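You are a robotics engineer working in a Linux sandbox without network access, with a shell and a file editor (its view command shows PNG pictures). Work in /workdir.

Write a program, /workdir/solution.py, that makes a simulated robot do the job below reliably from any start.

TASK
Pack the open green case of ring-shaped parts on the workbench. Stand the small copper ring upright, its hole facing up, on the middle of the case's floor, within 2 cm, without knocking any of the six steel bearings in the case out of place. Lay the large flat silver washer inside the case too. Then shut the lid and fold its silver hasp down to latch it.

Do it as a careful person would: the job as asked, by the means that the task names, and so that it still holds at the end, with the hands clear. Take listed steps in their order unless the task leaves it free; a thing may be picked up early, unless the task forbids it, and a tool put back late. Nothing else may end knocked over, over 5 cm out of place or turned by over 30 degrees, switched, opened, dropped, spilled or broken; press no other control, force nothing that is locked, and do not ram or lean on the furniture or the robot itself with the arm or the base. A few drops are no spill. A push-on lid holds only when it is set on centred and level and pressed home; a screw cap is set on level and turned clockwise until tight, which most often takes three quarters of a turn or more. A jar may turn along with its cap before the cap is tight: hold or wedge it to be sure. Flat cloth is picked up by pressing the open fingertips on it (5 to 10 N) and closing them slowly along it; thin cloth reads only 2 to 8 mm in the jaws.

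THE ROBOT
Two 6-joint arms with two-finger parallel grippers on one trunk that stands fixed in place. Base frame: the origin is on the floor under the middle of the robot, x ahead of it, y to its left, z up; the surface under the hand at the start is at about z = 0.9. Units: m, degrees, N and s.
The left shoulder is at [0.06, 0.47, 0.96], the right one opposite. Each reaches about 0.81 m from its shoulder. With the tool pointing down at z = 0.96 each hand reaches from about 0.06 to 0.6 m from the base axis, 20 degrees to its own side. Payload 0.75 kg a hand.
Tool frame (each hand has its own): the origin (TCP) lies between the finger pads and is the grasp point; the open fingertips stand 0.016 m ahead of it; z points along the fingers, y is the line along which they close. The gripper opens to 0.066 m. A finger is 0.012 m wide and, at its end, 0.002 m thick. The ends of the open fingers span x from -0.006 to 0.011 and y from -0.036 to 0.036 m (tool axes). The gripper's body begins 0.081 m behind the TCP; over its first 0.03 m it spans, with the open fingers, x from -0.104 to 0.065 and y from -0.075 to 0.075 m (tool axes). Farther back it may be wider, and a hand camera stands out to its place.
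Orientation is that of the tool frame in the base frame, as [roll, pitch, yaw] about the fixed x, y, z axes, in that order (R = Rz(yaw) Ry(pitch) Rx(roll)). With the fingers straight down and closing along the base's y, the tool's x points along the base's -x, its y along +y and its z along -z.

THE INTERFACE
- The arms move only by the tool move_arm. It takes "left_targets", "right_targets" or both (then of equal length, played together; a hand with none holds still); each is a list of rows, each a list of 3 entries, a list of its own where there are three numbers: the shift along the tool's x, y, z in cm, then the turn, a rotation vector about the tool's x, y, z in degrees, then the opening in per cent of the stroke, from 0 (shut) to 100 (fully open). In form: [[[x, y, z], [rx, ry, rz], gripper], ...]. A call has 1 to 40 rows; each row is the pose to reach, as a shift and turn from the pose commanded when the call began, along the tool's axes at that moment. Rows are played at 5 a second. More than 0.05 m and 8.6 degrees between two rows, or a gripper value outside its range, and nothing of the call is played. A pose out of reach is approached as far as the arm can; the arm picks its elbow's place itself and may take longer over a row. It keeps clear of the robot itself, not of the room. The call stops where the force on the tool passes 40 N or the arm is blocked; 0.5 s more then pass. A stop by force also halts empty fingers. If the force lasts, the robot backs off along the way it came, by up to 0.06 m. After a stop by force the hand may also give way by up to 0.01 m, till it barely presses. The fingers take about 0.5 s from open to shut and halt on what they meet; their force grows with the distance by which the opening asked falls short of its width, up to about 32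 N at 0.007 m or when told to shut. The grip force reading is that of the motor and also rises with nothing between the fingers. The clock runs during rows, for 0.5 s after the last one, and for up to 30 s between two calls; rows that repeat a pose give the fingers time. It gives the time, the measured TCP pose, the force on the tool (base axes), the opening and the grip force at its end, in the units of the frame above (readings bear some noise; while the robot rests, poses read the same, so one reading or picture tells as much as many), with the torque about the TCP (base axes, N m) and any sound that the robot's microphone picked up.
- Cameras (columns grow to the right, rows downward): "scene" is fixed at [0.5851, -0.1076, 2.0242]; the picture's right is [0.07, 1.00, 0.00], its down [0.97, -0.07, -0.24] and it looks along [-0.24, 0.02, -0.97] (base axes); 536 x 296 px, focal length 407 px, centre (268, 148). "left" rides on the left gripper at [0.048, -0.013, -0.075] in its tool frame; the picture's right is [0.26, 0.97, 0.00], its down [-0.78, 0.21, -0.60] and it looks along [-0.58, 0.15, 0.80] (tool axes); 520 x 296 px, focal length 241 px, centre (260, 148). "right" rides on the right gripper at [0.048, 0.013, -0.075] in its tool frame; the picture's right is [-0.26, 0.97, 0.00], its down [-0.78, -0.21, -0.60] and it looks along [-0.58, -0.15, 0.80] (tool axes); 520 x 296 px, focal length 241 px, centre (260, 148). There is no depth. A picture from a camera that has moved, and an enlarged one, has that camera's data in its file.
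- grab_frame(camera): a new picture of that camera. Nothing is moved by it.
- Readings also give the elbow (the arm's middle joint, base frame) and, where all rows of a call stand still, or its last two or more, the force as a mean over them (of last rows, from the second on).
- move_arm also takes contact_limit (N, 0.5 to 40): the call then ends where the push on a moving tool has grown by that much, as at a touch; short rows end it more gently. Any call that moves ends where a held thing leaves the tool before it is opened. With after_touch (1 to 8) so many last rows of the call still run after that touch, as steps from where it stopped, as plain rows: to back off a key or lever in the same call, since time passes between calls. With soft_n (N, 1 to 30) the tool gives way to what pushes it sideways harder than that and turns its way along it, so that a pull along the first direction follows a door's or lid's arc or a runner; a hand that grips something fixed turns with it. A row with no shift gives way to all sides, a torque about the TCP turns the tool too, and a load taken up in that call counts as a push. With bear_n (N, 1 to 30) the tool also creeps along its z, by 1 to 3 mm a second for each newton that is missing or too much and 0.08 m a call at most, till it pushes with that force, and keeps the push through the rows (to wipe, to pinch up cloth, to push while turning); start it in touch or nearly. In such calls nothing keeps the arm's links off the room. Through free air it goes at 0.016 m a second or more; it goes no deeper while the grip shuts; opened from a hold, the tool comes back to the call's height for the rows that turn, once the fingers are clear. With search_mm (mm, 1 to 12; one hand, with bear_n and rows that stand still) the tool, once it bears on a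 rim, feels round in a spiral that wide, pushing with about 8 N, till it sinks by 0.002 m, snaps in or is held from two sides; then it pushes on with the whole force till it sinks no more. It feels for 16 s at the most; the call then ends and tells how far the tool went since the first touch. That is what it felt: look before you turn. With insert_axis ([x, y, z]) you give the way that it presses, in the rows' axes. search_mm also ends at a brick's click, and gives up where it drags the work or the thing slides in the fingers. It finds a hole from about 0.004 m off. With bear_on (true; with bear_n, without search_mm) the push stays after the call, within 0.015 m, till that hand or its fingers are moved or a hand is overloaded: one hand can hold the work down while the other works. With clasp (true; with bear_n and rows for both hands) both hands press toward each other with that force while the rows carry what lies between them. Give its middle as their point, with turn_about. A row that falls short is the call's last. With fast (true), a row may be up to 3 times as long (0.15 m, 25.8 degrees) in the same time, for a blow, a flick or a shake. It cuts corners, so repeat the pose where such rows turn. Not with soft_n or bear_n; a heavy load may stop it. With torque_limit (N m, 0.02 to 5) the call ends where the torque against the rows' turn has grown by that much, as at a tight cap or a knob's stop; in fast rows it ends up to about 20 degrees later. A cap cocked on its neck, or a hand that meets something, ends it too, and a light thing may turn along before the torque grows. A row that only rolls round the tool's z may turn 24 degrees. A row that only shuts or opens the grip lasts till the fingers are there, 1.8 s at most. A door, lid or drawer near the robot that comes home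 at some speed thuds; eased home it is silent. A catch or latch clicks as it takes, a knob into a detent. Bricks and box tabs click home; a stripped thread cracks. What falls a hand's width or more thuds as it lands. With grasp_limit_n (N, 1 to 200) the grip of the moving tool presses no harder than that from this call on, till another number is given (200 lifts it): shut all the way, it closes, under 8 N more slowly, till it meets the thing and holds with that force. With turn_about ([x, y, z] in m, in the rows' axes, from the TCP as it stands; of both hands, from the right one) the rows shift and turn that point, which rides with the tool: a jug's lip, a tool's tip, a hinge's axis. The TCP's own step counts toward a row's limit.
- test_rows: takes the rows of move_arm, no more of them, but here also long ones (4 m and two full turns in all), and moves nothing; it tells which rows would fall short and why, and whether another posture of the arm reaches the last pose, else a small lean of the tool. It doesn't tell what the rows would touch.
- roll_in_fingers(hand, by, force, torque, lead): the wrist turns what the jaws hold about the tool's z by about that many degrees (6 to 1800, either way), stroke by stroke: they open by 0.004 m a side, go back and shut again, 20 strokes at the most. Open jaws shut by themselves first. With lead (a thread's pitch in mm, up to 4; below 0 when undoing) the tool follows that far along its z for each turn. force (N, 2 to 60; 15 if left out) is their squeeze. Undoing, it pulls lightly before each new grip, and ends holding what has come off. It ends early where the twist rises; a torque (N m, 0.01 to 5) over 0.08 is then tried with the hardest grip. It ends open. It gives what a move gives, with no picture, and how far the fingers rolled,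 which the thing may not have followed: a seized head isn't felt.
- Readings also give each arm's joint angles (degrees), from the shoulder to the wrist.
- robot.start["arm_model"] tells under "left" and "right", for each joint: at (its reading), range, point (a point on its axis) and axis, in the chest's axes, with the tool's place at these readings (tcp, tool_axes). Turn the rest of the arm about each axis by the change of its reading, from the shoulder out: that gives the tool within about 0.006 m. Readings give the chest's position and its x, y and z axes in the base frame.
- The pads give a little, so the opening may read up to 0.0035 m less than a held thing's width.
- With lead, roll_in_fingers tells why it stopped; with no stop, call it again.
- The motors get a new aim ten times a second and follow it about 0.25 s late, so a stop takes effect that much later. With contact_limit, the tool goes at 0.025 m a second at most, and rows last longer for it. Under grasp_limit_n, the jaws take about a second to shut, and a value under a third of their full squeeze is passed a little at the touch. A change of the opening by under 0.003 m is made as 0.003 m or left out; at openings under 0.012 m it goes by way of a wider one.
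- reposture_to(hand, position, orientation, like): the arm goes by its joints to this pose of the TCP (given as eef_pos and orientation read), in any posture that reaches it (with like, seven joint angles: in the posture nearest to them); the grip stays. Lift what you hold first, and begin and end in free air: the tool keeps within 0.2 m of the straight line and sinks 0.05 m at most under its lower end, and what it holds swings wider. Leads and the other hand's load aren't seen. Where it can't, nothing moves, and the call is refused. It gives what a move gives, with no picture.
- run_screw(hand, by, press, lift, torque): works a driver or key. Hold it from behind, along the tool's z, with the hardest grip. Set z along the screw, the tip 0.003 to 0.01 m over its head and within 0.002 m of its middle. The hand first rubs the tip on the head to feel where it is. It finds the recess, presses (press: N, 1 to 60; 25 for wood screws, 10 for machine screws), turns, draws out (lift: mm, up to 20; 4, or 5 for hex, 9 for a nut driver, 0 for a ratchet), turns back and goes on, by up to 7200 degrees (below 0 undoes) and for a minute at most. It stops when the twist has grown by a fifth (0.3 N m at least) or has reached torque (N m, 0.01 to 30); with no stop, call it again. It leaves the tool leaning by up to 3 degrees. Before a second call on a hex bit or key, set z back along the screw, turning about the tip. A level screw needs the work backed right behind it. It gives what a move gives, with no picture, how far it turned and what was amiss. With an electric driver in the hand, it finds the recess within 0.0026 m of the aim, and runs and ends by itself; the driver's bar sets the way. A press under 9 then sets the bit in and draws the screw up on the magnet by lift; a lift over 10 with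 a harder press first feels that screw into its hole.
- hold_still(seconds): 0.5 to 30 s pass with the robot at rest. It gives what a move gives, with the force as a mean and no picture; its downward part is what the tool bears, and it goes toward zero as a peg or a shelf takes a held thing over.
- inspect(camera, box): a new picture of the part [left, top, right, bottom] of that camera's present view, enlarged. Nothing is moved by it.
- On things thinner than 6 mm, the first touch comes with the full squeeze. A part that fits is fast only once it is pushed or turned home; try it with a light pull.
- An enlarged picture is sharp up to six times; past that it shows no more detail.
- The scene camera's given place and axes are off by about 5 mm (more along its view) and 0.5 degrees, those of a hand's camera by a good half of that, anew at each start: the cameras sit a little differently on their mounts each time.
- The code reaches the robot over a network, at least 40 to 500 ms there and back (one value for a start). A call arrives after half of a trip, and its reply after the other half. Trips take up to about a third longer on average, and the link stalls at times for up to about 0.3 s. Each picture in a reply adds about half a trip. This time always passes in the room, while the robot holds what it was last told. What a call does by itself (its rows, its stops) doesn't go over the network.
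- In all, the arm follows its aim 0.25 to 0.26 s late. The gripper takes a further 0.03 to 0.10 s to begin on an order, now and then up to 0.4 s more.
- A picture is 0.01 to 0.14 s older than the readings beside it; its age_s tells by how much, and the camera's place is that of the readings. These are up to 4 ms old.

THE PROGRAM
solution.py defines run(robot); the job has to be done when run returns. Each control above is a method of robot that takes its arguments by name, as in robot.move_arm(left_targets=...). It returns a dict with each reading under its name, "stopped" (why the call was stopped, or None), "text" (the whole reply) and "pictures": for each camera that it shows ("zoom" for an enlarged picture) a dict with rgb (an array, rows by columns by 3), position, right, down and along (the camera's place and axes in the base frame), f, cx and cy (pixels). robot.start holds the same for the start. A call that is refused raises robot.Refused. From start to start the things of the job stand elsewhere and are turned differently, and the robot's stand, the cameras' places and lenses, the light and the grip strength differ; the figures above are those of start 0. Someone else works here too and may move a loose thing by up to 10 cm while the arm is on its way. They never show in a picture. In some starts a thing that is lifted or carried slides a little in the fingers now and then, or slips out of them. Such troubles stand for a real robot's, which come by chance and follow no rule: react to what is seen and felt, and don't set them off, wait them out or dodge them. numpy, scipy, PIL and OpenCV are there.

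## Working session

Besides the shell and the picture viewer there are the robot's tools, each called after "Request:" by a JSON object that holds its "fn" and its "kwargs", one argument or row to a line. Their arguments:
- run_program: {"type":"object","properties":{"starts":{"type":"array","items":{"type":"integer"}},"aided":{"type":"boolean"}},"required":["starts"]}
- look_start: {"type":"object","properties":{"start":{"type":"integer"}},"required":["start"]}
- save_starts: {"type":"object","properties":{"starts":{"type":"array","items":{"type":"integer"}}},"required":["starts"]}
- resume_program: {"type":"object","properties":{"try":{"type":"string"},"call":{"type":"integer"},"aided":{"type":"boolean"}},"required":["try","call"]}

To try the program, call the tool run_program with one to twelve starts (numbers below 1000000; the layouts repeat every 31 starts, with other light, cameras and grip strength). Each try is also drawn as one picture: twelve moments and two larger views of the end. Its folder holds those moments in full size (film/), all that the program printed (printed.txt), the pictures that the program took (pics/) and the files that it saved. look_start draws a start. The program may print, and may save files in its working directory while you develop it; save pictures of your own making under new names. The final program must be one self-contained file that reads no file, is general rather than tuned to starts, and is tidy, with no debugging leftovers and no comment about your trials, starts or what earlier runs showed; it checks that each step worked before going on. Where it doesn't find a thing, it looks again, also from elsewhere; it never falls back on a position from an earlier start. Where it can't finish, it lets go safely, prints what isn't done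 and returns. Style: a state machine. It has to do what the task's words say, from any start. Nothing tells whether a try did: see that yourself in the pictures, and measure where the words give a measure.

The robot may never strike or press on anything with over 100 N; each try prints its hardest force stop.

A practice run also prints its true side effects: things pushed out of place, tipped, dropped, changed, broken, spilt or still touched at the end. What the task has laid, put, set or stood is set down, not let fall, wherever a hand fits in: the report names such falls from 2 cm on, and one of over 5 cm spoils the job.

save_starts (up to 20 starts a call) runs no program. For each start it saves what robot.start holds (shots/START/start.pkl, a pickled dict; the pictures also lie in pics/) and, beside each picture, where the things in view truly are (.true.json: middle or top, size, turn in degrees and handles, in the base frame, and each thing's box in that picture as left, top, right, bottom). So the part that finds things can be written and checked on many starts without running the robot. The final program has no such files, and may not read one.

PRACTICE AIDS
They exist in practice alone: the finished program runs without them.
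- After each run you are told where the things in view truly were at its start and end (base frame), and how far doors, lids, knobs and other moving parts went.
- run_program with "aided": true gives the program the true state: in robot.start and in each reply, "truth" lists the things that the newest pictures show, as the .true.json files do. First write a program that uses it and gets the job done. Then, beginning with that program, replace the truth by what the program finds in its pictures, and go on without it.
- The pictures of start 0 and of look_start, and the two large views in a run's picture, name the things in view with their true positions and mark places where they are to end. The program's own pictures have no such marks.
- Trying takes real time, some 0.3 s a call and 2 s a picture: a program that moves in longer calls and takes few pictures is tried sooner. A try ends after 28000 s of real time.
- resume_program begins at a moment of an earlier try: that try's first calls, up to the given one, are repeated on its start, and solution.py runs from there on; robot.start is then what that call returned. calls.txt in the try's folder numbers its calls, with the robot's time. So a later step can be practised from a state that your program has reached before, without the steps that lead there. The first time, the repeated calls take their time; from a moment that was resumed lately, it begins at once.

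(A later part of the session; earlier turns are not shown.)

```bash
cd /workdir && cat src/d_arm.py src/e1_plan.py
```

```text
# ---------------------------------------------------------------- arms

def finger_solids(opening, length):
    """The last length of both fingers (tool axes)."""
    solids = []
    for side in (-1, 1):
        parts = []
        for back, thick in ((0.0, 0.002), (min(length, 0.03), 0.002 + 0.56 * min(length, 0.03)),
                            (length, 0.002 + min(0.56 * length, 0.03))):
            half = TIP_HALF + 0.175 * back
            parts.append(box((TIP[0] - half, TIP[0] + half), side * (opening / 2 + np.array([0, thick])),
                             (TIP[2] - back,)))
        solids.append(np.concatenate(parts))
    return solids


def hand_solids(p, R, opening):
    """Fingers, their rail, the bracket, the camera and the motor."""
    parts = finger_solids(opening, 0.06) + [
        box((-0.02, 0.025), np.array([-1, 1]) * (opening / 2 + 0.038), (-0.081, -0.044)),
        box((-0.03, 0.036), (-0.075, 0.075), (-0.11, -0.081)),
        box((-0.118, -0.03), (-0.024, 0.024), (-0.15, -0.085)),
        box((0.036, 0.065), (-0.035, 0.035), (-0.1, -0.063)),
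        box((-0.035, 0.035), (-0.035, 0.035), (-0.23, -0.11))]
    return [p + part @ R.T for part in parts]


class Chain:
    """Kinematics of one arm."""

    def __init__(self, model, chest):
        self.used = [i for i, axis in enumerate(model["axis"]) if np.any(axis)]
        self.zero = np.radians(model["at"])[self.used]
        self.limits = np.radians(model["range"])[self.used]
        self.axes = np.array([unit(np.array(model["axis"][i])) for i in self.used])
        self.points = np.array(model["point"])[self.used] + chest
        self.tcp = np.array(model["tcp"]) + chest
        self.tool = Rot.from_matrix(np.transpose(model["tool_axes"])).as_matrix()

    def forward(self, q):
        """TCP, tool axes, the joints' points and the Jacobian."""
        R, t, axes, points = np.eye(3), np.zeros(3), [], []
        for axis, point, Q in zip(self.axes, self.points, rotmat(self.axes * (q - self.zero)[:, None])):
            axes.append(R @ axis)
            points.append(R @ point + t)
            t, R = t + R @ (point - Q @ point), R @ Q
        tcp, axes, points = R @ self.tcp + t, np.array(axes), np.array(points)
        return tcp, R @ self.tool, points, np.vstack([np.cross(axes, tcp - points).T, axes.T])

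    def inverse(self, p, R, q):
        for _ in range(12):
            tcp, axes, _, J = self.forward(q)
            miss = np.r_[p - tcp, rotvec(R @ axes.T)]
            if np.abs(miss).max() < 2e-5:
                break
            q = q + np.clip(np.linalg.solve(J.T @ J + 2e-5 * np.eye(6), J.T @ miss), -0.4, 0.4)
        return q, J

    def posture(self, p, R):
        """Joint angles for a pose, with the elbow up and the wrist bent forward."""
        wrist = p - WRIST_BACK * R[:, 2] - self.points[1]
        swing = np.arctan2(wrist[1], wrist[0]) * self.axes[0][2]
        q = np.array([swing, 0.3, 1.4, 0.0, 1.2, 0.0])
        q[5] = rotvec(R @ self.forward(q)[1].T) @ self.forward(q)[3][3:, 5]
        for _ in range(3):
            q, _ = self.inverse(p, R, q)
        if q[4] < 0:
            q = q + [0, 0, 0, np.pi, -2 * q[4], np.pi]
        return (q + np.pi) % (2 * np.pi) - np.pi

    def allows(self, p, R):
        q = self.posture(p, R)
        within = np.all((q > self.limits[:, 0] + 0.1) & (q < self.limits[:, 1] - 0.1))
        return within and q[4] > 0.25 and np.linalg.norm(self.forward(q)[0] - p) < 0.002


class Arm:
    """One arm, driven by true poses in the frame of the bench map."""

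    def __init__(self, robot, side, bench):
        self.robot, self.side, self.bench = robot, side, bench
        self.chain = Chain(robot.start["arm_model"][side], np.array(robot.start["chest position"]))
        self.shoulder = self.chain.points[1]
        self.take_in(robot.start)
        self.aim, self.adrift = self.read, False
        self.rest = (self.shoulder + [0.15, 0, 0.2], tool_axes(0, 0))
        self.grip = self.opening
        self.way, self.trim = np.zeros(6), np.zeros(6)
        self.shift, self.twist, self.placed_at = np.zeros(3), np.eye(3), None
        given = View.of(robot.start["pictures"][side])
        p, R = self.read
        self.mount = (R.T @ (given.pos - p), R.T @ given.axes)
        self.mount_known = False
        self.calibrate_mount(given)

    def take_in(self, reply):
        side = self.side
        self.read = (np.array(reply[side + "_eef_pos"], float), turn("xyz", reply[side + "_orientation"]))
        self.joints = np.radians(reply[side + "_joint angles"])[self.chain.used]
        self.opening = reply[side + "_opening"]
        self.force = np.array(reply[side + "_contact_force"], float)
        self.heard = str(reply.get("heard", ""))

    @property
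    def pose(self):
        return self.read[0] + self.shift, self.twist @ self.read[1]

    @property
    def is_gripping(self):
        return self.grip == 0 and self.opening > 0.006

    def solids(self):
        joints = self.chain.forward(self.joints)[2] + self.shift
        cube = box(*[(-0.045, 0.045)] * 3)
        return hand_solids(*self.pose, self.opening) + [np.vstack([a + cube, b + cube]) for a, b in zip(joints, joints[1:])]

    def stretch(self, p, R):
        """Distance from the shoulder to the wrist."""
        return np.linalg.norm(p - self.shift - WRIST_BACK * R[:, 2] - self.shoulder)

    def bearing_of(self, point):
        return np.degrees(np.arctan2(*(point - self.shoulder)[1::-1]))

    def calibrate_mount(self, view):
        """Find the camera's true place on the hand from the outline of the fingertips."""
        view = view.placed(*self.mount)
        tips = finger_solids(self.opening, 0.012)
        near = grow(view.cover(tips), 41)
        red = view.rgb[..., 0]
        level = 0.5 * (np.percentile(red[near], 8) + np.percentile(red[near], 70))
        pixels = outline_of(enlarge(red, 3) < level, 3)
        pixels = pixels[near[tuple(pixels.round().astype(int).T[::-1])]][::2]
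        if len(pixels) < 50:
            return
        fingers = finger_solids(self.opening, 0.03)
        offset, miss = fit_outline(view, pixels, lambda x: [f - x for f in fingers], np.zeros(3), 0.001, (6, 2, 0.7))
        if np.mean(miss < 1.0) > 0.6 and np.linalg.norm(offset) < 0.013:
            self.mount, self.mount_known = (self.mount[0] + offset, self.mount[1]), True

    def hand_view(self, view):
        p, R = self.pose
        return view.placed(p + R @ self.mount[0], R @ self.mount[1])

    def unhidden(self, view):
        """Pixels of the hand's camera that the fingers leave free."""
        bulk = [box((-0.02, 0.03), side * (self.opening / 2 + np.array([0, 0.04])), (-0.06, -0.04)) for side in (-1, 1)]
        return ~grow(view.placed(*self.mount).cover(finger_solids(self.opening, 0.06) + bulk), 9)

    def look(self):
        """Take a picture and correct the hand's pose by it, if it shows enough of the bench."""
        view = View.of(self.robot.grab_frame(camera=self.side)["pictures"][self.side])
        if not self.mount_known and self.opening > 0.03:
            self.calibrate_mount(view)
        free = self.unhidden(view) & ~grow(is_green(view.rgb), 7)
        moved = np.inf if self.placed_at is None else (
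            np.linalg.norm(self.read[0] - self.placed_at[0])
            + 0.2 * np.linalg.norm(rotvec(self.read[1] @ self.placed_at[1].T)))
        doubt = np.minimum([0.016, 0.08], np.array([0.001, 0.004]) + moved * np.array([0.025, 0.1]))
        fix = self.bench.register(self.hand_view(view), free, self.pose[0], doubt)
        if fix is not None:
            self.shift, self.twist, self.placed_at = self.shift + fix[:3], rotmat(fix[3:]) @ self.twist, self.read
        return self.hand_view(view)

    def lead(self, reach):
        """Joint angles by which the command runs ahead, against the joints' friction."""
        lead = 0.15 * self.way
        lead[1] = -4.1 * reach if self.way[1] < 0 else -0.1
        lead[2] = -0.5 if self.way[2] < 0 else 0.2
        return np.radians(lead) + self.trim

    def commands(self, poses, step):
        """Commanded poses, one a row, that take the hand through the true poses.

        The TCP goes straight; over a wide turn the tool turns as even motions of the joints would turn it.
        """
        p0, R0 = self.read
        q, _ = self.chain.inverse(p0, R0, self.joints)
        result = []
        for p, R in poses:
            p, R = p - self.shift, self.twist.T @ R
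            swing = rotvec(R0.T @ R)
            wide = np.linalg.norm(swing) > 0.5
            q0, q1 = q, self.chain.posture(p, R) if wide else q
            angle = max(np.linalg.norm(swing), np.abs(q1 - q0).max())
            count = int(max(np.linalg.norm(p - p0) / step, angle / min(4 * step, 0.125))) + 1
            for t in np.arange(1, count + 1) / count:
                pt = p0 + t * (p - p0)
                Rt = self.chain.forward(q0 + t * (q1 - q0))[1] if wide and t < 1 else R0 @ rotmat(t * swing)
                last, (q, J) = q, self.chain.inverse(pt, Rt, q)
                self.way = np.where(np.abs(q - last) > 0.001, np.sign(q - last), self.way)
                ahead = J @ self.lead(np.linalg.norm((pt - self.shoulder)[:2]))
                result.append((pt + ahead[:3], rotmat(ahead[3:]) @ Rt))
            p0, R0 = p, R
        return result

    def play(self, commands, **options):
        """Send commanded poses as rows. False if the call was cut short."""
        rows, (p0, R0) = [], self.aim
        for p, R in commands:
            swing = rotvec(R0.T @ R)
            count = int(max(np.linalg.norm(p - p0) / 0.045, np.linalg.norm(swing) / 0.14)) + 1
            rows += [(p0 + t * (p - p0), R0 @ rotmat(t * swing)) for t in np.arange(1, count + 1) / count]
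            p0, R0 = p, R
        percent = float(np.clip(100 * self.grip / STROKE, 0, 100))
        for first in range(0, len(rows), 40):
            part, (p0, R0) = rows[first:first + 40], self.aim
            targets = [[(R0.T @ (p - p0) * 100).tolist(), np.degrees(rotvec(R0.T @ R)).tolist(), percent]
                       for p, R in part]
            reply = self.robot.move_arm(**{self.side + "_targets": targets}, **options)
            self.take_in(reply)
            self.aim = part[-1]
            if reply["stopped"] or "out of reach" in reply["text"]:
                self.aim, self.way, self.trim, self.adrift = self.read, np.zeros(6), np.zeros(6), True
                return False
        return True

    def move(self, *poses, step=0.025, **options):
        commands = self.commands(poses, step)
        return self.play(commands + commands[-1:], **options)

    def bear_down(self, newtons):
        """Press straight down, and keep pressing till the hand is moved."""
        self.adrift = True
        return self.play([self.aim] * 8, bear_n=newtons, bear_on=True, insert_axis=(-self.aim[1].T @ UP).tolist())

    def anchor(self):
        """In free air, make the commanded pose known again after a stop or a press has shifted it."""
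        if self.adrift:
            p, R = self.read
            angles = Rot.from_matrix(R).as_euler("xyz", degrees=True)
            self.take_in(self.robot.reposture_to(hand=self.side, position=p.tolist(), orientation=angles.tolist()))
            self.aim, self.way, self.trim, self.adrift = (p, R), np.zeros(6), np.zeros(6), False

    def settle(self, p, R, within=0.001, tries=4):
        """Work off what the soft joints leave between the hand and the pose, in free air."""
        for _ in range(tries):
            here, axes = self.pose
            miss = np.r_[p - here, rotvec(R @ axes.T)]
            if np.linalg.norm(miss[:3]) < within and np.linalg.norm(miss[3:]) < 6 * within:
                break
            J = self.chain.forward(self.joints)[3]
            change = np.linalg.solve(J.T @ J + 2e-5 * np.eye(6), J.T @ miss)
            gain = np.where(change * self.way < 0, 0.4, 0.9)
            self.trim = np.clip(self.trim + gain * change, -0.025, 0.025)
            if not self.move((p, R)):
                return False
        return True

    def set_grip(self, opening, **options):
        self.grip = opening
        return self.play([self.aim] * 2, **options)


# ---------------------------------------------------------------- planning

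@dataclass(frozen=True)
class Kind:
    """A kind of part: its size, the jaws' opening round it, the fingertips' height over its foot (below
    zero they press), and the heights over that from which the hand looks at it."""
    name: str
    radius: float
    height: float
    opening: float
    gap: float
    hovers: tuple

    def is_held(self, arm):
        return -0.008 < arm.opening - 2 * self.radius < 0.003

    def grasp(self, foot, heading, lean):
        """Pose of the hand whose fingers close on such a part."""
        R = tool_axes(heading, lean)
        if self.gap > 0:
            pinch = TIP - [0, 0, 0.005]
        else:
            pinch = TIP + [0.7 * TIP_HALF * np.clip(lean / 15, -1, 1), 0, 0]
        p = foot - R @ pinch
        p[2] = foot[2] + self.gap + tips_below(R, 0)
        return p, R


RING = Kind("ring", RING_R, RING_H, 0.038, 0.004, (0.024,))
WASHER = Kind("washer", WASHER_R, WASHER_H, 0.052, -0.003, (0.035, 0.012))


def tips_below(R, opening):
    """How far the lowest corner of the fingertips lies under the TCP."""
    return TIP_SKIN - min((finger @ R.T)[:, 2].min() for finger in finger_solids(opening, 0.03))


def raised(pose, height):
    return pose[0] + height * UP, pose[1]


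def overhead(pose):
    """The pose at the height at which the fingers and their load clear the case's walls."""
    return raised(pose, max(0, CARRY_Z - pose[0][2]))


def hand_cloud(opening):
    """Points all over the hand (tool axes)."""
    cloud = []
    for solid in hand_solids(np.zeros(3), np.eye(3), opening):
        spacing = 0.006 if solid[:, 2].max() > 0 else 0.016
        a, b = solid[np.array(np.triu_indices(len(solid), 1))]
        points = (a + np.linspace(0, 1, 13)[:, None, None] * (b - a)).reshape(-1, 3)
        cloud += [solid, points[np.unique((points / spacing).round(), axis=0, return_index=True)[1]]]
    return np.vstack(cloud)


def off_prism(across, along):
    """Signed distance from a prism, given those from its sides and from its ends."""
    return np.hypot(np.maximum(across, 0), np.maximum(along, 0)) + np.minimum(np.maximum(across, along), 0)


def off_rectangle(points, half):
    return off_prism(*(np.abs(points[:, :2]) - half).T)


def crowding(distances, wanted):
    """Cost of coming nearer than wanted, steep where things would touch."""
    nearest = distances.min()
    return 4 * max(0, 1 - nearest / wanted) ** 2 + 5000 * max(0, 0.003 - nearest)


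@dataclass
class Plan:
    """How an arm takes a part and where it sets it down; take and leave are heading and lean."""
    cost: float
    arm: Arm
    take: tuple
    leave: tuple
    goal: np.ndarray


class Planner:
    """Chooses arm, heading and lean so that the hand keeps clear of the case and of what stands about."""
    LEANS = (-25, -15, 0, 10, 18, 25, 30, 35)
    CLUTTER_H = 0.03

    def __init__(self, arms, case, back, clutter, bits, kind, part):
        """bits are (middle, radius, top) of the small things; from back on, the bench may be full of tools."""
        self.arms, self.case, self.back, self.bits, self.kind, self.part = arms, case, back, bits, kind, part
        grid = level_grid(BenchMap.CORNER, BenchMap.SHAPE, BENCH_Z)
        free = ~clutter | (apart(grid, part.foot) < kind.radius + 0.01) | case.holds(grid)
        self.room = cv2.distanceTransform(free.astype(np.uint8), cv2.DIST_L2, 3) / 1000
        self.clouds = {"take": hand_cloud(kind.opening), "leave": hand_cloud(2 * kind.radius + 0.008)}

    def off_walls(self, points):
        local = self.case.local(points)
        half = np.array([CASE_X, CASE_Y])
        across = np.maximum(off_rectangle(local, half), -off_rectangle(local, half - CASE_WALL))
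        return off_prism(across, points[:, 2] - BENCH_Z - CASE_H)

    def off_lid(self, points):
        hinge, axes = self.case.lid_frame(self.case.lid)
        local = (points - hinge) @ axes - [CASE_X, 0, LID_T / 2]
        return off_prism(off_rectangle(local, (CASE_X, CASE_Y)), np.abs(local[:, 2]) - LID_T / 2)

    def off_small_things(self, points):
        cells = np.clip(((points[:, :2] - BenchMap.CORNER) * 1000).astype(int), 0, np.array(BenchMap.SHAPE) - 1)
        distances = [off_prism(self.room[tuple(cells.T)], points[:, 2] - BENCH_Z - self.CLUTTER_H)]
        distances += [off_prism(apart(points, middle) - radius, points[:, 2] - top) for middle, radius, top in self.bits]
        return np.min(distances, 0)

    def cost(self, arm, stage, foot, heading, lean):
        p, R = self.kind.grasp(foot, heading, lean)
        high = overhead((p, R))[0]
        stretch = arm.stretch(high, R)
        roll = abs((heading - arm.bearing_of(p - WRIST_BACK * R[:, 2]) + 180) % 360 - 180)
        if stretch > WRIST_REACH or stretch < 0.22 or roll > 160:
            return np.inf
        points = p + self.clouds[stage] @ R.T
        body = points[self.clouds[stage][:, 2] < -0.04]
        way = np.vstack([points] + [body + high - p - [back, 0, 0] for back in (0, 0.03, 0.06)])
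        beyond = np.maximum(points[:, 0] - self.back, 0) * np.minimum(points[:, 2] - BENCH_Z, 0.15)
        return (crowding(self.off_walls(points), 0.018) + crowding(self.off_lid(way), 0.025)
                + crowding(self.off_small_things(points[points[:, 2] < BENCH_Z + 0.06]), 0.018)
                + crowding(body[:, 2] - foot[2], 0.025) + 2500 * beyond.max()
                + (max(0, stretch - 0.54) / 0.04) ** 2 + (roll / 130) ** 2 + (lean / 35) ** 2)

    def best(self, arm, stage, foot, lean, headings=range(0, 360, 15)):
        """Cost and (heading, lean) of the best pose that the joints allow."""
        for cost, heading in sorted((self.cost(arm, stage, foot, heading, lean), heading) for heading in headings):
            if cost < np.inf and arm.chain.allows(*self.kind.grasp(foot, heading, lean)):
                return cost, (heading, lean)
        return np.inf, None

    def carry(self, goal, arms):
        """The best way to move the part to the goal as it stands; a ring that lies is tipped upright."""
        plans = []
        for arm in arms:
            for lean in self.LEANS if self.part.lying is None else (-35, -28, 28, 35):
                if self.part.lying is None:
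                    first, take = self.best(arm, "take", self.part.foot, lean)
                else:
                    first, take = self.best(arm, "take", self.part.foot, lean, (self.part.lying, self.part.lying + 180))
                    lean -= np.sign(lean) * 66
                if take is not None:
                    second, leave = self.best(arm, "leave", goal, lean)
                    plans.append(Plan(first + second, arm, take, leave, goal))
        return min((plan for plan in plans if plan.cost < np.inf), key=lambda plan: plan.cost, default=None)

    def open_spot(self, goal):
        """A free place on the bench beside the case that both arms reach well, near the part and the goal."""
        spots = level_grid((0.30, -0.3), (8, 31), BENCH_Z, 0.02).reshape(-1, 3)
        room = np.min([self.off_walls(spots), self.off_lid(spots + 0.1 * UP), self.off_small_things(spots)], 0)
        far = np.max([apart(spots, arm.shoulder) for arm in self.arms], 0)
        cost = 30 * np.maximum(0.065 - room, 0) + 10 * np.maximum(far - 0.56, 0) + apart(spots, self.part.foot)
        return spots[np.argmin(cost + 10 * self.case.holds(spots))]

    def plan(self, goal):
        """Straight to the goal if one arm does that well, else to a place where the other arm takes over."""
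        direct = self.carry(goal, self.arms) if self.part.lying is None else None
        if direct is not None and direct.cost < 9:
            return direct
        spot = self.open_spot(goal)
        if self.part.lying is None and apart(spot, self.part.foot) < 0.03:
            return direct
        relay = self.carry(spot, self.arms)
        return direct if relay is None or direct is not None and direct.cost < relay.cost + 6 else relay
```

```bash
cd /workdir && cat src/e2_job.py
```

```text
# ---------------------------------------------------------------- the job

class GiveUp(Exception):
    """The job cannot be finished."""


class Job:
    """State machine. Each state looks whether its goal holds, works on it if not, and names the next state."""
    STEPS = {"survey": "survey the bench", "place_ring": "stand the ring in the case",
             "place_washer": "lay the washer in the case", "shut_lid": "shut the lid", "latch": "latch the hasp"}
    TRIES = {"survey": 2, "place_ring": 12, "place_washer": 10, "shut_lid": 5, "latch": 4}

    def __init__(self, robot):
        self.robot, self.bench = robot, BenchMap()
        self.left, self.right = self.arms = [Arm(robot, side, self.bench) for side in ("left", "right")]
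        self.eye = View.of(robot.start["pictures"]["scene"])
        self.case = self.back = self.clutter = None
        self.bearings, self.misses = [], []
        self.parts, self.laid = {}, set()
        self.tries = dict.fromkeys(self.TRIES, 0)

    def run(self):
        state = "survey"
        try:
            while state is not None:
                self.tries[state] += 1
                if self.tries[state] > self.TRIES[state]:
                    raise GiveUp("it did not work in several tries")
                try:
                    state = getattr(self, state)()
                except self.robot.Refused:
                    self.let_go()
        except GiveUp as reason:
            self.let_go()
            steps = list(self.STEPS.values())
            print(f"Not done ({reason}): " + ", ".join(steps[steps.index(self.STEPS[state]):]))
        else:
            print("Done: the ring and the washer are in the case, the lid is shut and the hasp is latched.")

    # ------------------------------------------------------------ states

    def survey(self):
        for arm in self.arms:
            self.park(arm)
        tiles = list(self.tiles())
        for view, hidden in tiles:
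            self.bench.add(view, hidden)
        self.bench.finish()
        self.clutter = find_clutter(self.bench)
        self.locate_case()
        self.back = self.case.middle[0] + CASE_X + 0.015
        self.bearings = find_bearings(*self.zoom_on(self.case.world([0, 0, FLOOR_Z]), 3), self.case)
        for kind in (RING, WASHER):
            self.note(kind, self.likeliest(kind, tiles))
        for arm in self.arms:
            self.align(arm)
        return "place_ring"

    def place_ring(self):
        ring = self.locate(RING)
        goal = self.case.world([0, 0, FLOOR_Z])
        if ring.lying is None and apart(ring.foot, goal) < 0.012 and self.is_laid(RING, "place_ring"):
            return "place_washer"
        self.transfer(RING, goal)
        return "place_ring"

    def place_washer(self):
        washer = self.locate(WASHER)
        if not (self.case.holds(washer.foot) and self.is_laid(WASHER, "place_washer")):
            self.transfer(WASHER, self.washer_spot())
            return "place_washer"
        ring = self.locate(RING)
        if ring.lying is not None or apart(ring.foot, self.case.middle) > 0.015:
            return "place_ring"
        self.check_bearings()
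        return "shut_lid"

    def shut_lid(self):
        self.locate_case()
        if self.case.lid < 30:
            return "latch"
        self.lower_lid(self.right)
        self.park(self.right)
        return "shut_lid"

    def latch(self):
        self.locate_case(shut=True)
        latched = self.hold_lid(self.right) and self.fold_hasp(self.left)
        self.let_go()
        return None if latched else "latch"

    # ------------------------------------------------------------ looking

    def zoom(self, middle, times):
        """An enlarged picture of the scene camera, and what the arms hide of it."""
        size = np.array(self.eye.rgb.shape[1::-1])
        half = size / times / 2
        middle = np.clip(middle, half, size - half)
        frame = np.r_[middle - half, middle + half].round().astype(int).tolist()
        view = View.of(self.robot.inspect(camera="scene", box=frame)["pictures"]["zoom"])
        return view, view.cover(self.left.solids() + self.right.solids())

    def zoom_on(self, point, times):
        return self.zoom(self.eye.pixels(point), times)

    def tiles(self, times=2.75):
        """Overlapping enlarged pictures of all the bench that the scene camera shows."""
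        size = np.array(self.eye.rgb.shape[1::-1])
        places = self.bench.grid[::10, ::10]
        wanted = self.eye.pixels(places[on_bench(places, 0.06)])
        for step in np.ndindex(3, 3):
            middle = size / times / 2 + np.array(step) * (size - size / times) / 2
            if np.all(np.abs(wanted - middle) < size / 6, 1).sum() > 5:
                yield self.zoom(middle, times)

    def hand_views(self, near):
        """Pictures of the bench from above through the hands, first by the arm nearer to that point."""
        for arm in sorted(self.arms, key=lambda arm: apart(arm.shoulder, near)):
            for x, lean, share in ((0.3, 0, 0.85), (0.38, 15, 0.8), (0.38, 15, 0.5), (0.3, 0, 0.45), (0.34, 20, 0.15)):
                arm.grip = STROKE
                if arm.move((np.array([x, share * arm.shoulder[1], BENCH_Z + 0.17]), tool_axes(0, lean))):
                    yield self.hand_look(arm)
            self.park(arm)

    @staticmethod
    def hand_look(arm):
        view = arm.look()
        return view, ~arm.unhidden(view)

    def locate_case(self, shut=False):
        """Find the case anew: near where it was, in the whole scene, else through the hands."""
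        if self.case is not None and self.refit_case(shut):
            return
        whole = View.of(self.robot.grab_frame(camera="scene")["pictures"]["scene"])
        case = find_case(whole, whole.cover(self.left.solids() + self.right.solids()), shut)
        if case is not None:
            self.case = case
            self.refit_case(shut)
            return
        views = self.hand_views(np.zeros(3))
        self.case = next(filter(None, (find_case(view, hidden, shut) for view, hidden in views)), None)
        self.let_go()
        if self.case is None:
            raise GiveUp("the case was not found")

    def refit_case(self, shut=False, unless_within=0.0):
        """Measure the case again and take that over, unless it has moved less than given. True if taken."""
        case = find_case(*self.zoom_on(self.case.world([0.02, 0, BENCH_Z + 0.06]), 1.8), shut)
        if case is None or apart(case.middle, self.case.middle) < unless_within:
            return False
        self.case = case
        return True

    def sightings(self, kind, view, hidden, near=None):
        """The parts of that kind in the picture; with near, only those close to that part."""
        if kind is RING:
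            found = find_rings(view, hidden, self.case)
        elif near is None:
            found = find_washers(view, hidden, self.case, self.case.middle + BENCH_Z * UP, BENCH_Z, 0.7)
        else:
            found = find_washers(view, hidden, self.case, near.foot, near.foot[2], 0.03)
        return [part for part in found if near is None or apart(part.foot, near.foot) < 0.025]

    def missed_at(self, part):
        return sum(apart(part.foot, foot) < 0.012 for foot in self.misses)

    def likeliest(self, kind, views):
        found = [part for view, hidden in views for part in self.sightings(kind, view, hidden)]
        for part in sorted(found, key=lambda part: (self.missed_at(part), part.lying is not None, -part.clarity)):
            confirmed = self.confirm(kind, part)
            if confirmed is not None:
                return confirmed
        return None

    def confirm(self, kind, part):
        """The part as the closest picture of the scene camera shows it, or None."""
        if not self.eye.shows(part.foot):
            return None
        return next(iter(self.sightings(kind, *self.zoom_on(part.foot, 6), near=part)), None)

    def note(self, kind, part):
        self.parts.pop(kind, None)
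        if part is not None:
            self.parts[kind] = part

    def locate(self, kind):
        """Find the case and the part anew: where it was, all over the scene, else through the hands."""
        self.locate_case()
        last = self.parts.get(kind)
        part = None if last is None or self.missed_at(last) else self.confirm(kind, last)
        part = part or self.likeliest(kind, self.tiles())
        if part is None or self.missed_at(part) > 1:
            near = last.foot if last is not None else self.right.shoulder if kind is RING else self.left.shoulder
            found = (seen for view in self.hand_views(near) for seen in self.sightings(kind, *view))
            part = next((seen for seen in found if self.missed_at(seen) < 2), part)
            self.let_go()
        if part is None:
            raise GiveUp(f"the {kind.name} was not found")
        self.note(kind, part)
        return part

    def is_laid(self, kind, state):
        """A part that slipped into the case is taken up again and set down, as long as tries are left."""
        return kind in self.laid or self.tries[state] >= self.TRIES[state] - 2

    def check_bearings(self):
        now = find_bearings(*self.zoom_on(self.case.world([0, 0, FLOOR_Z]), 3), self.case)
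        moved = sum(all(apart(was, bearing) > 0.008 for bearing in now) for was in self.bearings)
        if moved:
            print(f"{moved} of the bearings are no longer seen in their places.")

    # ------------------------------------------------------------ moving about

    def travel(self, arm, pose):
        """Rise, and go to the pose by the lane in front of the open lid. A stop is tried again once."""
        lane = np.inf if self.case is None else self.case.middle[0] - 0.05
        for _ in range(2):
            gripping = arm.is_gripping
            high = overhead(arm.pose)
            way = [(np.r_[lane, p[1:]], R) for p, R in (high, pose) if p[0] > lane] + [pose]
            if high[0][2] - arm.pose[0][2] < 0.01 or arm.move(high, step=0.015):
                arm.anchor()
                if arm.move(*way, step=0.03):
                    return True
            if gripping and not arm.is_gripping:
                break
        return False

    def park(self, arm):
        if np.linalg.norm(arm.read[0] - arm.rest[0]) > 0.04:
            self.travel(arm, (arm.rest[0] + arm.shift, arm.rest[1]))

    def let_go(self):
        """Set down whatever is held, and take both hands out of the way."""
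        for arm in self.arms:
            try:
                if arm.is_gripping:
                    p, R = arm.pose
                    ground = BENCH_Z if self.case is None else self.case.ground(p)
                    arm.move((np.r_[p[:2], ground + tips_below(R, arm.opening)], R), step=0.008)
                    arm.set_grip(arm.opening + 0.01)
                self.park(arm)
            except self.robot.Refused:
                print(f"The {arm.side} arm could not be taken back.")

    def align(self, arm):
        """Look at the bench beside the case till the hand knows its true pose."""
        for aside in (0.22, 0.32, 0.12):
            p = np.array([0.3, self.case.middle[1] + np.sign(arm.shoulder[1]) * aside, BENCH_Z + 0.11])
            if self.travel(arm, (p, tool_axes(arm.bearing_of(p) / 2, 5))):
                arm.look()
            if arm.placed_at is not None:
                break
        self.park(arm)

    # ------------------------------------------------------------ the ring and the washer

    def bits(self, kind):
        """The small things that the hand must not touch while it moves a part of that kind."""
        bits = [(self.case.world(bearing), BEARING_R, FLOOR_Z + BEARING_H) for bearing in self.bearings]
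        return bits + [(part.foot, other.radius, part.foot[2] + other.height)
                       for other, part in self.parts.items() if other is not kind]

    def washer_spot(self):
        """The roomiest place on the case's long middle line, on the left arm's side if that is as good."""
        spots = self.case.world(level_grid((-0.004, -0.08), (5, 81), FLOOR_Z, 0.002).reshape(-1, 3))
        room = np.min([apart(spots, middle) - radius for middle, radius, _ in self.bits(WASHER)], 0)
        return spots[np.argmax(room - 0.05 * apart(spots, self.left.shoulder))]

    def transfer(self, kind, goal):
        part = self.parts[kind]
        plan = Planner(self.arms, self.case, self.back, self.clutter, self.bits(kind), kind, part).plan(goal)
        if plan is None:
            raise GiveUp(f"no hand gets at the {kind.name}")
        if self.take(kind, part, plan):
            self.laid.discard(kind)
            self.note(kind, Part(plan.goal))
            if self.set_down(kind, plan):
                self.laid.add(kind)
        self.let_go()

    def take(self, kind, part, plan):
        """Come down on the part, looking on the way whether it is still there. True if the jaws hold it."""
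        arm, pose = plan.arm, kind.grasp(part.foot, *plan.take)
        arm.grip = kind.opening
        if not self.travel(arm, overhead(pose)):
            return False
        arm.look()
        for height in kind.hovers:
            if not arm.move(raised(pose, height), step=0.015):
                return False
            seen = self.sightings(kind, *self.hand_look(arm), near=part)
            if seen and apart(seen[0].foot, part.foot) < 0.008:
                pose = kind.grasp(seen[0].foot, *plan.take)
            elif seen or not self.missed_at(part) and height == kind.hovers[0]:
                self.misses.append(part.foot)
                return False
        if not (arm.settle(*raised(pose, kind.hovers[-1] - 0.002)) and arm.move(pose, step=0.004)):
            return False
        arm.set_grip(0.0)
        if not kind.is_held(arm):
            self.misses.append(part.foot)
            arm.set_grip(kind.opening)
            return False
        return True

    def set_down(self, kind, plan):
        """Carry the part to the plan's goal, which follows the case, and let go on the ground."""
        arm, inside, local = plan.arm, self.case.holds(plan.goal), self.case.local(plan.goal)
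        for _ in range(3):
            goal = self.case.world(local) if inside else plan.goal
            pose = kind.grasp(goal, *plan.leave)
            if not (self.travel(arm, overhead(pose)) and kind.is_held(arm)):
                return False
            if not (inside and self.refit_case(unless_within=0.008)):
                break
        self.note(kind, Part(goal))
        arm.look()
        if not (arm.move(raised(pose, 0.014), step=0.012) and arm.settle(*raised(pose, 0.012), 0.002, 2)):
            return False
        arm.move(raised(pose, -0.003 * (kind.gap > 0)), step=0.004)
        held = kind.is_held(arm)
        arm.set_grip(2 * kind.radius + 0.008)
        return held

    # ------------------------------------------------------------ the lid and the hasp

    def astride(self, angle, slant, depth=0.028):
        """Pose with the lid's right edge between the jaws; they tip from slant to a wedge as the lid comes down."""
        hinge, axes = self.case.lid_frame(angle)
        outward, across, top = axes.T
        tip, sway = (np.radians(np.interp(angle, (15, 70, 110), ends)) for ends in ((28, 0, -slant), (20, 5, 0)))
        R = pointing(np.cos(tip) * across - np.sin(tip) * top - np.tan(sway) * outward, -outward)
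        return hinge + axes @ [0.135, -CASE_Y, LID_T / 2] - R @ (TIP - [0, 0, depth]), R

    def lower_lid(self, arm):
        """Guide the lid down between loose jaws, and draw the lower finger out over the rim."""
        loose, start = 0.042, self.case.lid
        slant = next((s for s in range(12, 40, 2) if arm.stretch(*self.astride(110, s)) < WRIST_REACH), 40)
        end = next(a for a in range(10, 45) if self.astride(a, slant)[0][2]
                   - tips_below(self.astride(a, slant)[1], loose) > BENCH_Z + CASE_H + 0.004)
        arm.grip = STROKE
        p, R = self.astride(start, slant, -0.04)
        if not (arm.move((p + self.case.axes @ [-0.06, -0.03, 0.02], R), step=0.03) and arm.move((p, R))):
            return
        if self.refit_case(unless_within=0.008) or not arm.settle(p, R, 0.003, 2):
            return
        if arm.move(self.astride(start, slant), step=0.015):
            arm.grip = loose
            arm.move(*[self.astride(a, slant) for a in np.linspace(start, end, 25)[1:]], step=0.015)
        p, R = arm.pose
        arm.move((p + self.case.axes @ [0, -0.045, 0], R), step=0.005)
        arm.move((p + self.case.axes @ [0, -0.08, 0.06], R))

    def hold_lid(self, arm):
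        """Press the lid home with shut fingers and keep the case from sliding. True if the lid is down."""
        spot = self.case.world([0, -0.06, BENCH_Z + CASE_H + LID_T])
        heading = turn("z", arm.bearing_of(spot) + 10)[:, 0]
        for lean in np.radians(range(25, 56, 3)):
            R = pointing(np.sin(lean) * heading - np.cos(lean) * UP, self.case.axes[:, 0])
            pose = (np.r_[(spot - R @ TIP)[:2], spot[2] + tips_below(R, 0)], R)
            if arm.stretch(*raised(pose, 0.03)) < WRIST_REACH - 0.015:
                break
        arm.grip = 0.0
        if not arm.move(raised(pose, 0.06), step=0.03) or self.refit_case(shut=True, unless_within=0.008):
            return False
        arm.move(raised(pose, -0.004), step=0.008)
        arm.bear_down(14)
        return abs(arm.pose[0][2] - pose[0][2]) < 0.008

    def fold_hasp(self, arm):
        """Stroke the hasp down along its arc with shut fingertips, and press it home. True if it is seen down."""
        ahead, left = self.case.axes.T[:2]
        pivot, R = self.case.world(HASP_PIVOT), pointing(0.4 * ahead - 0.2 * left - 0.9 * UP, ahead)

        def touching(angle, off):
            plate = self.case.axes @ turn("y", angle)
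            edge = TIP + [np.interp(angle, (0, HASP_OPEN), (-0.004, 0.002)), 0, TIP_SKIN]
            return pivot + plate @ [-off, 0, -0.0205] - R @ edge, R

        def seen_angle():
            arm.grip = STROKE
            arm.move((pivot - 0.075 * ahead + 0.045 * left + 0.035 * UP, turn("z", -20) @ R), step=0.03)
            return find_hasp(*self.hand_look(arm), self.case)

        angle = seen_angle()
        for overshoot in (0.009, 0.014):
            if angle is not None and angle < 5:
                break
            arm.grip = 0.0
            if not (arm.move(raised(touching(HASP_OPEN, 0.015), 0.02), touching(HASP_OPEN, 0.015))
                    and arm.settle(*touching(HASP_OPEN, 0.012), 0.002, 2)):
                return False
            arm.move(*[touching(a, 0.002) for a in range(HASP_OPEN, -1, -16)], touching(0, -overshoot), step=0.003)
            arm.move(touching(0, 0.035), step=0.01)
            angle = seen_angle()
        return angle is not None and angle < 5


def run(robot):
    Job(robot).run()
```

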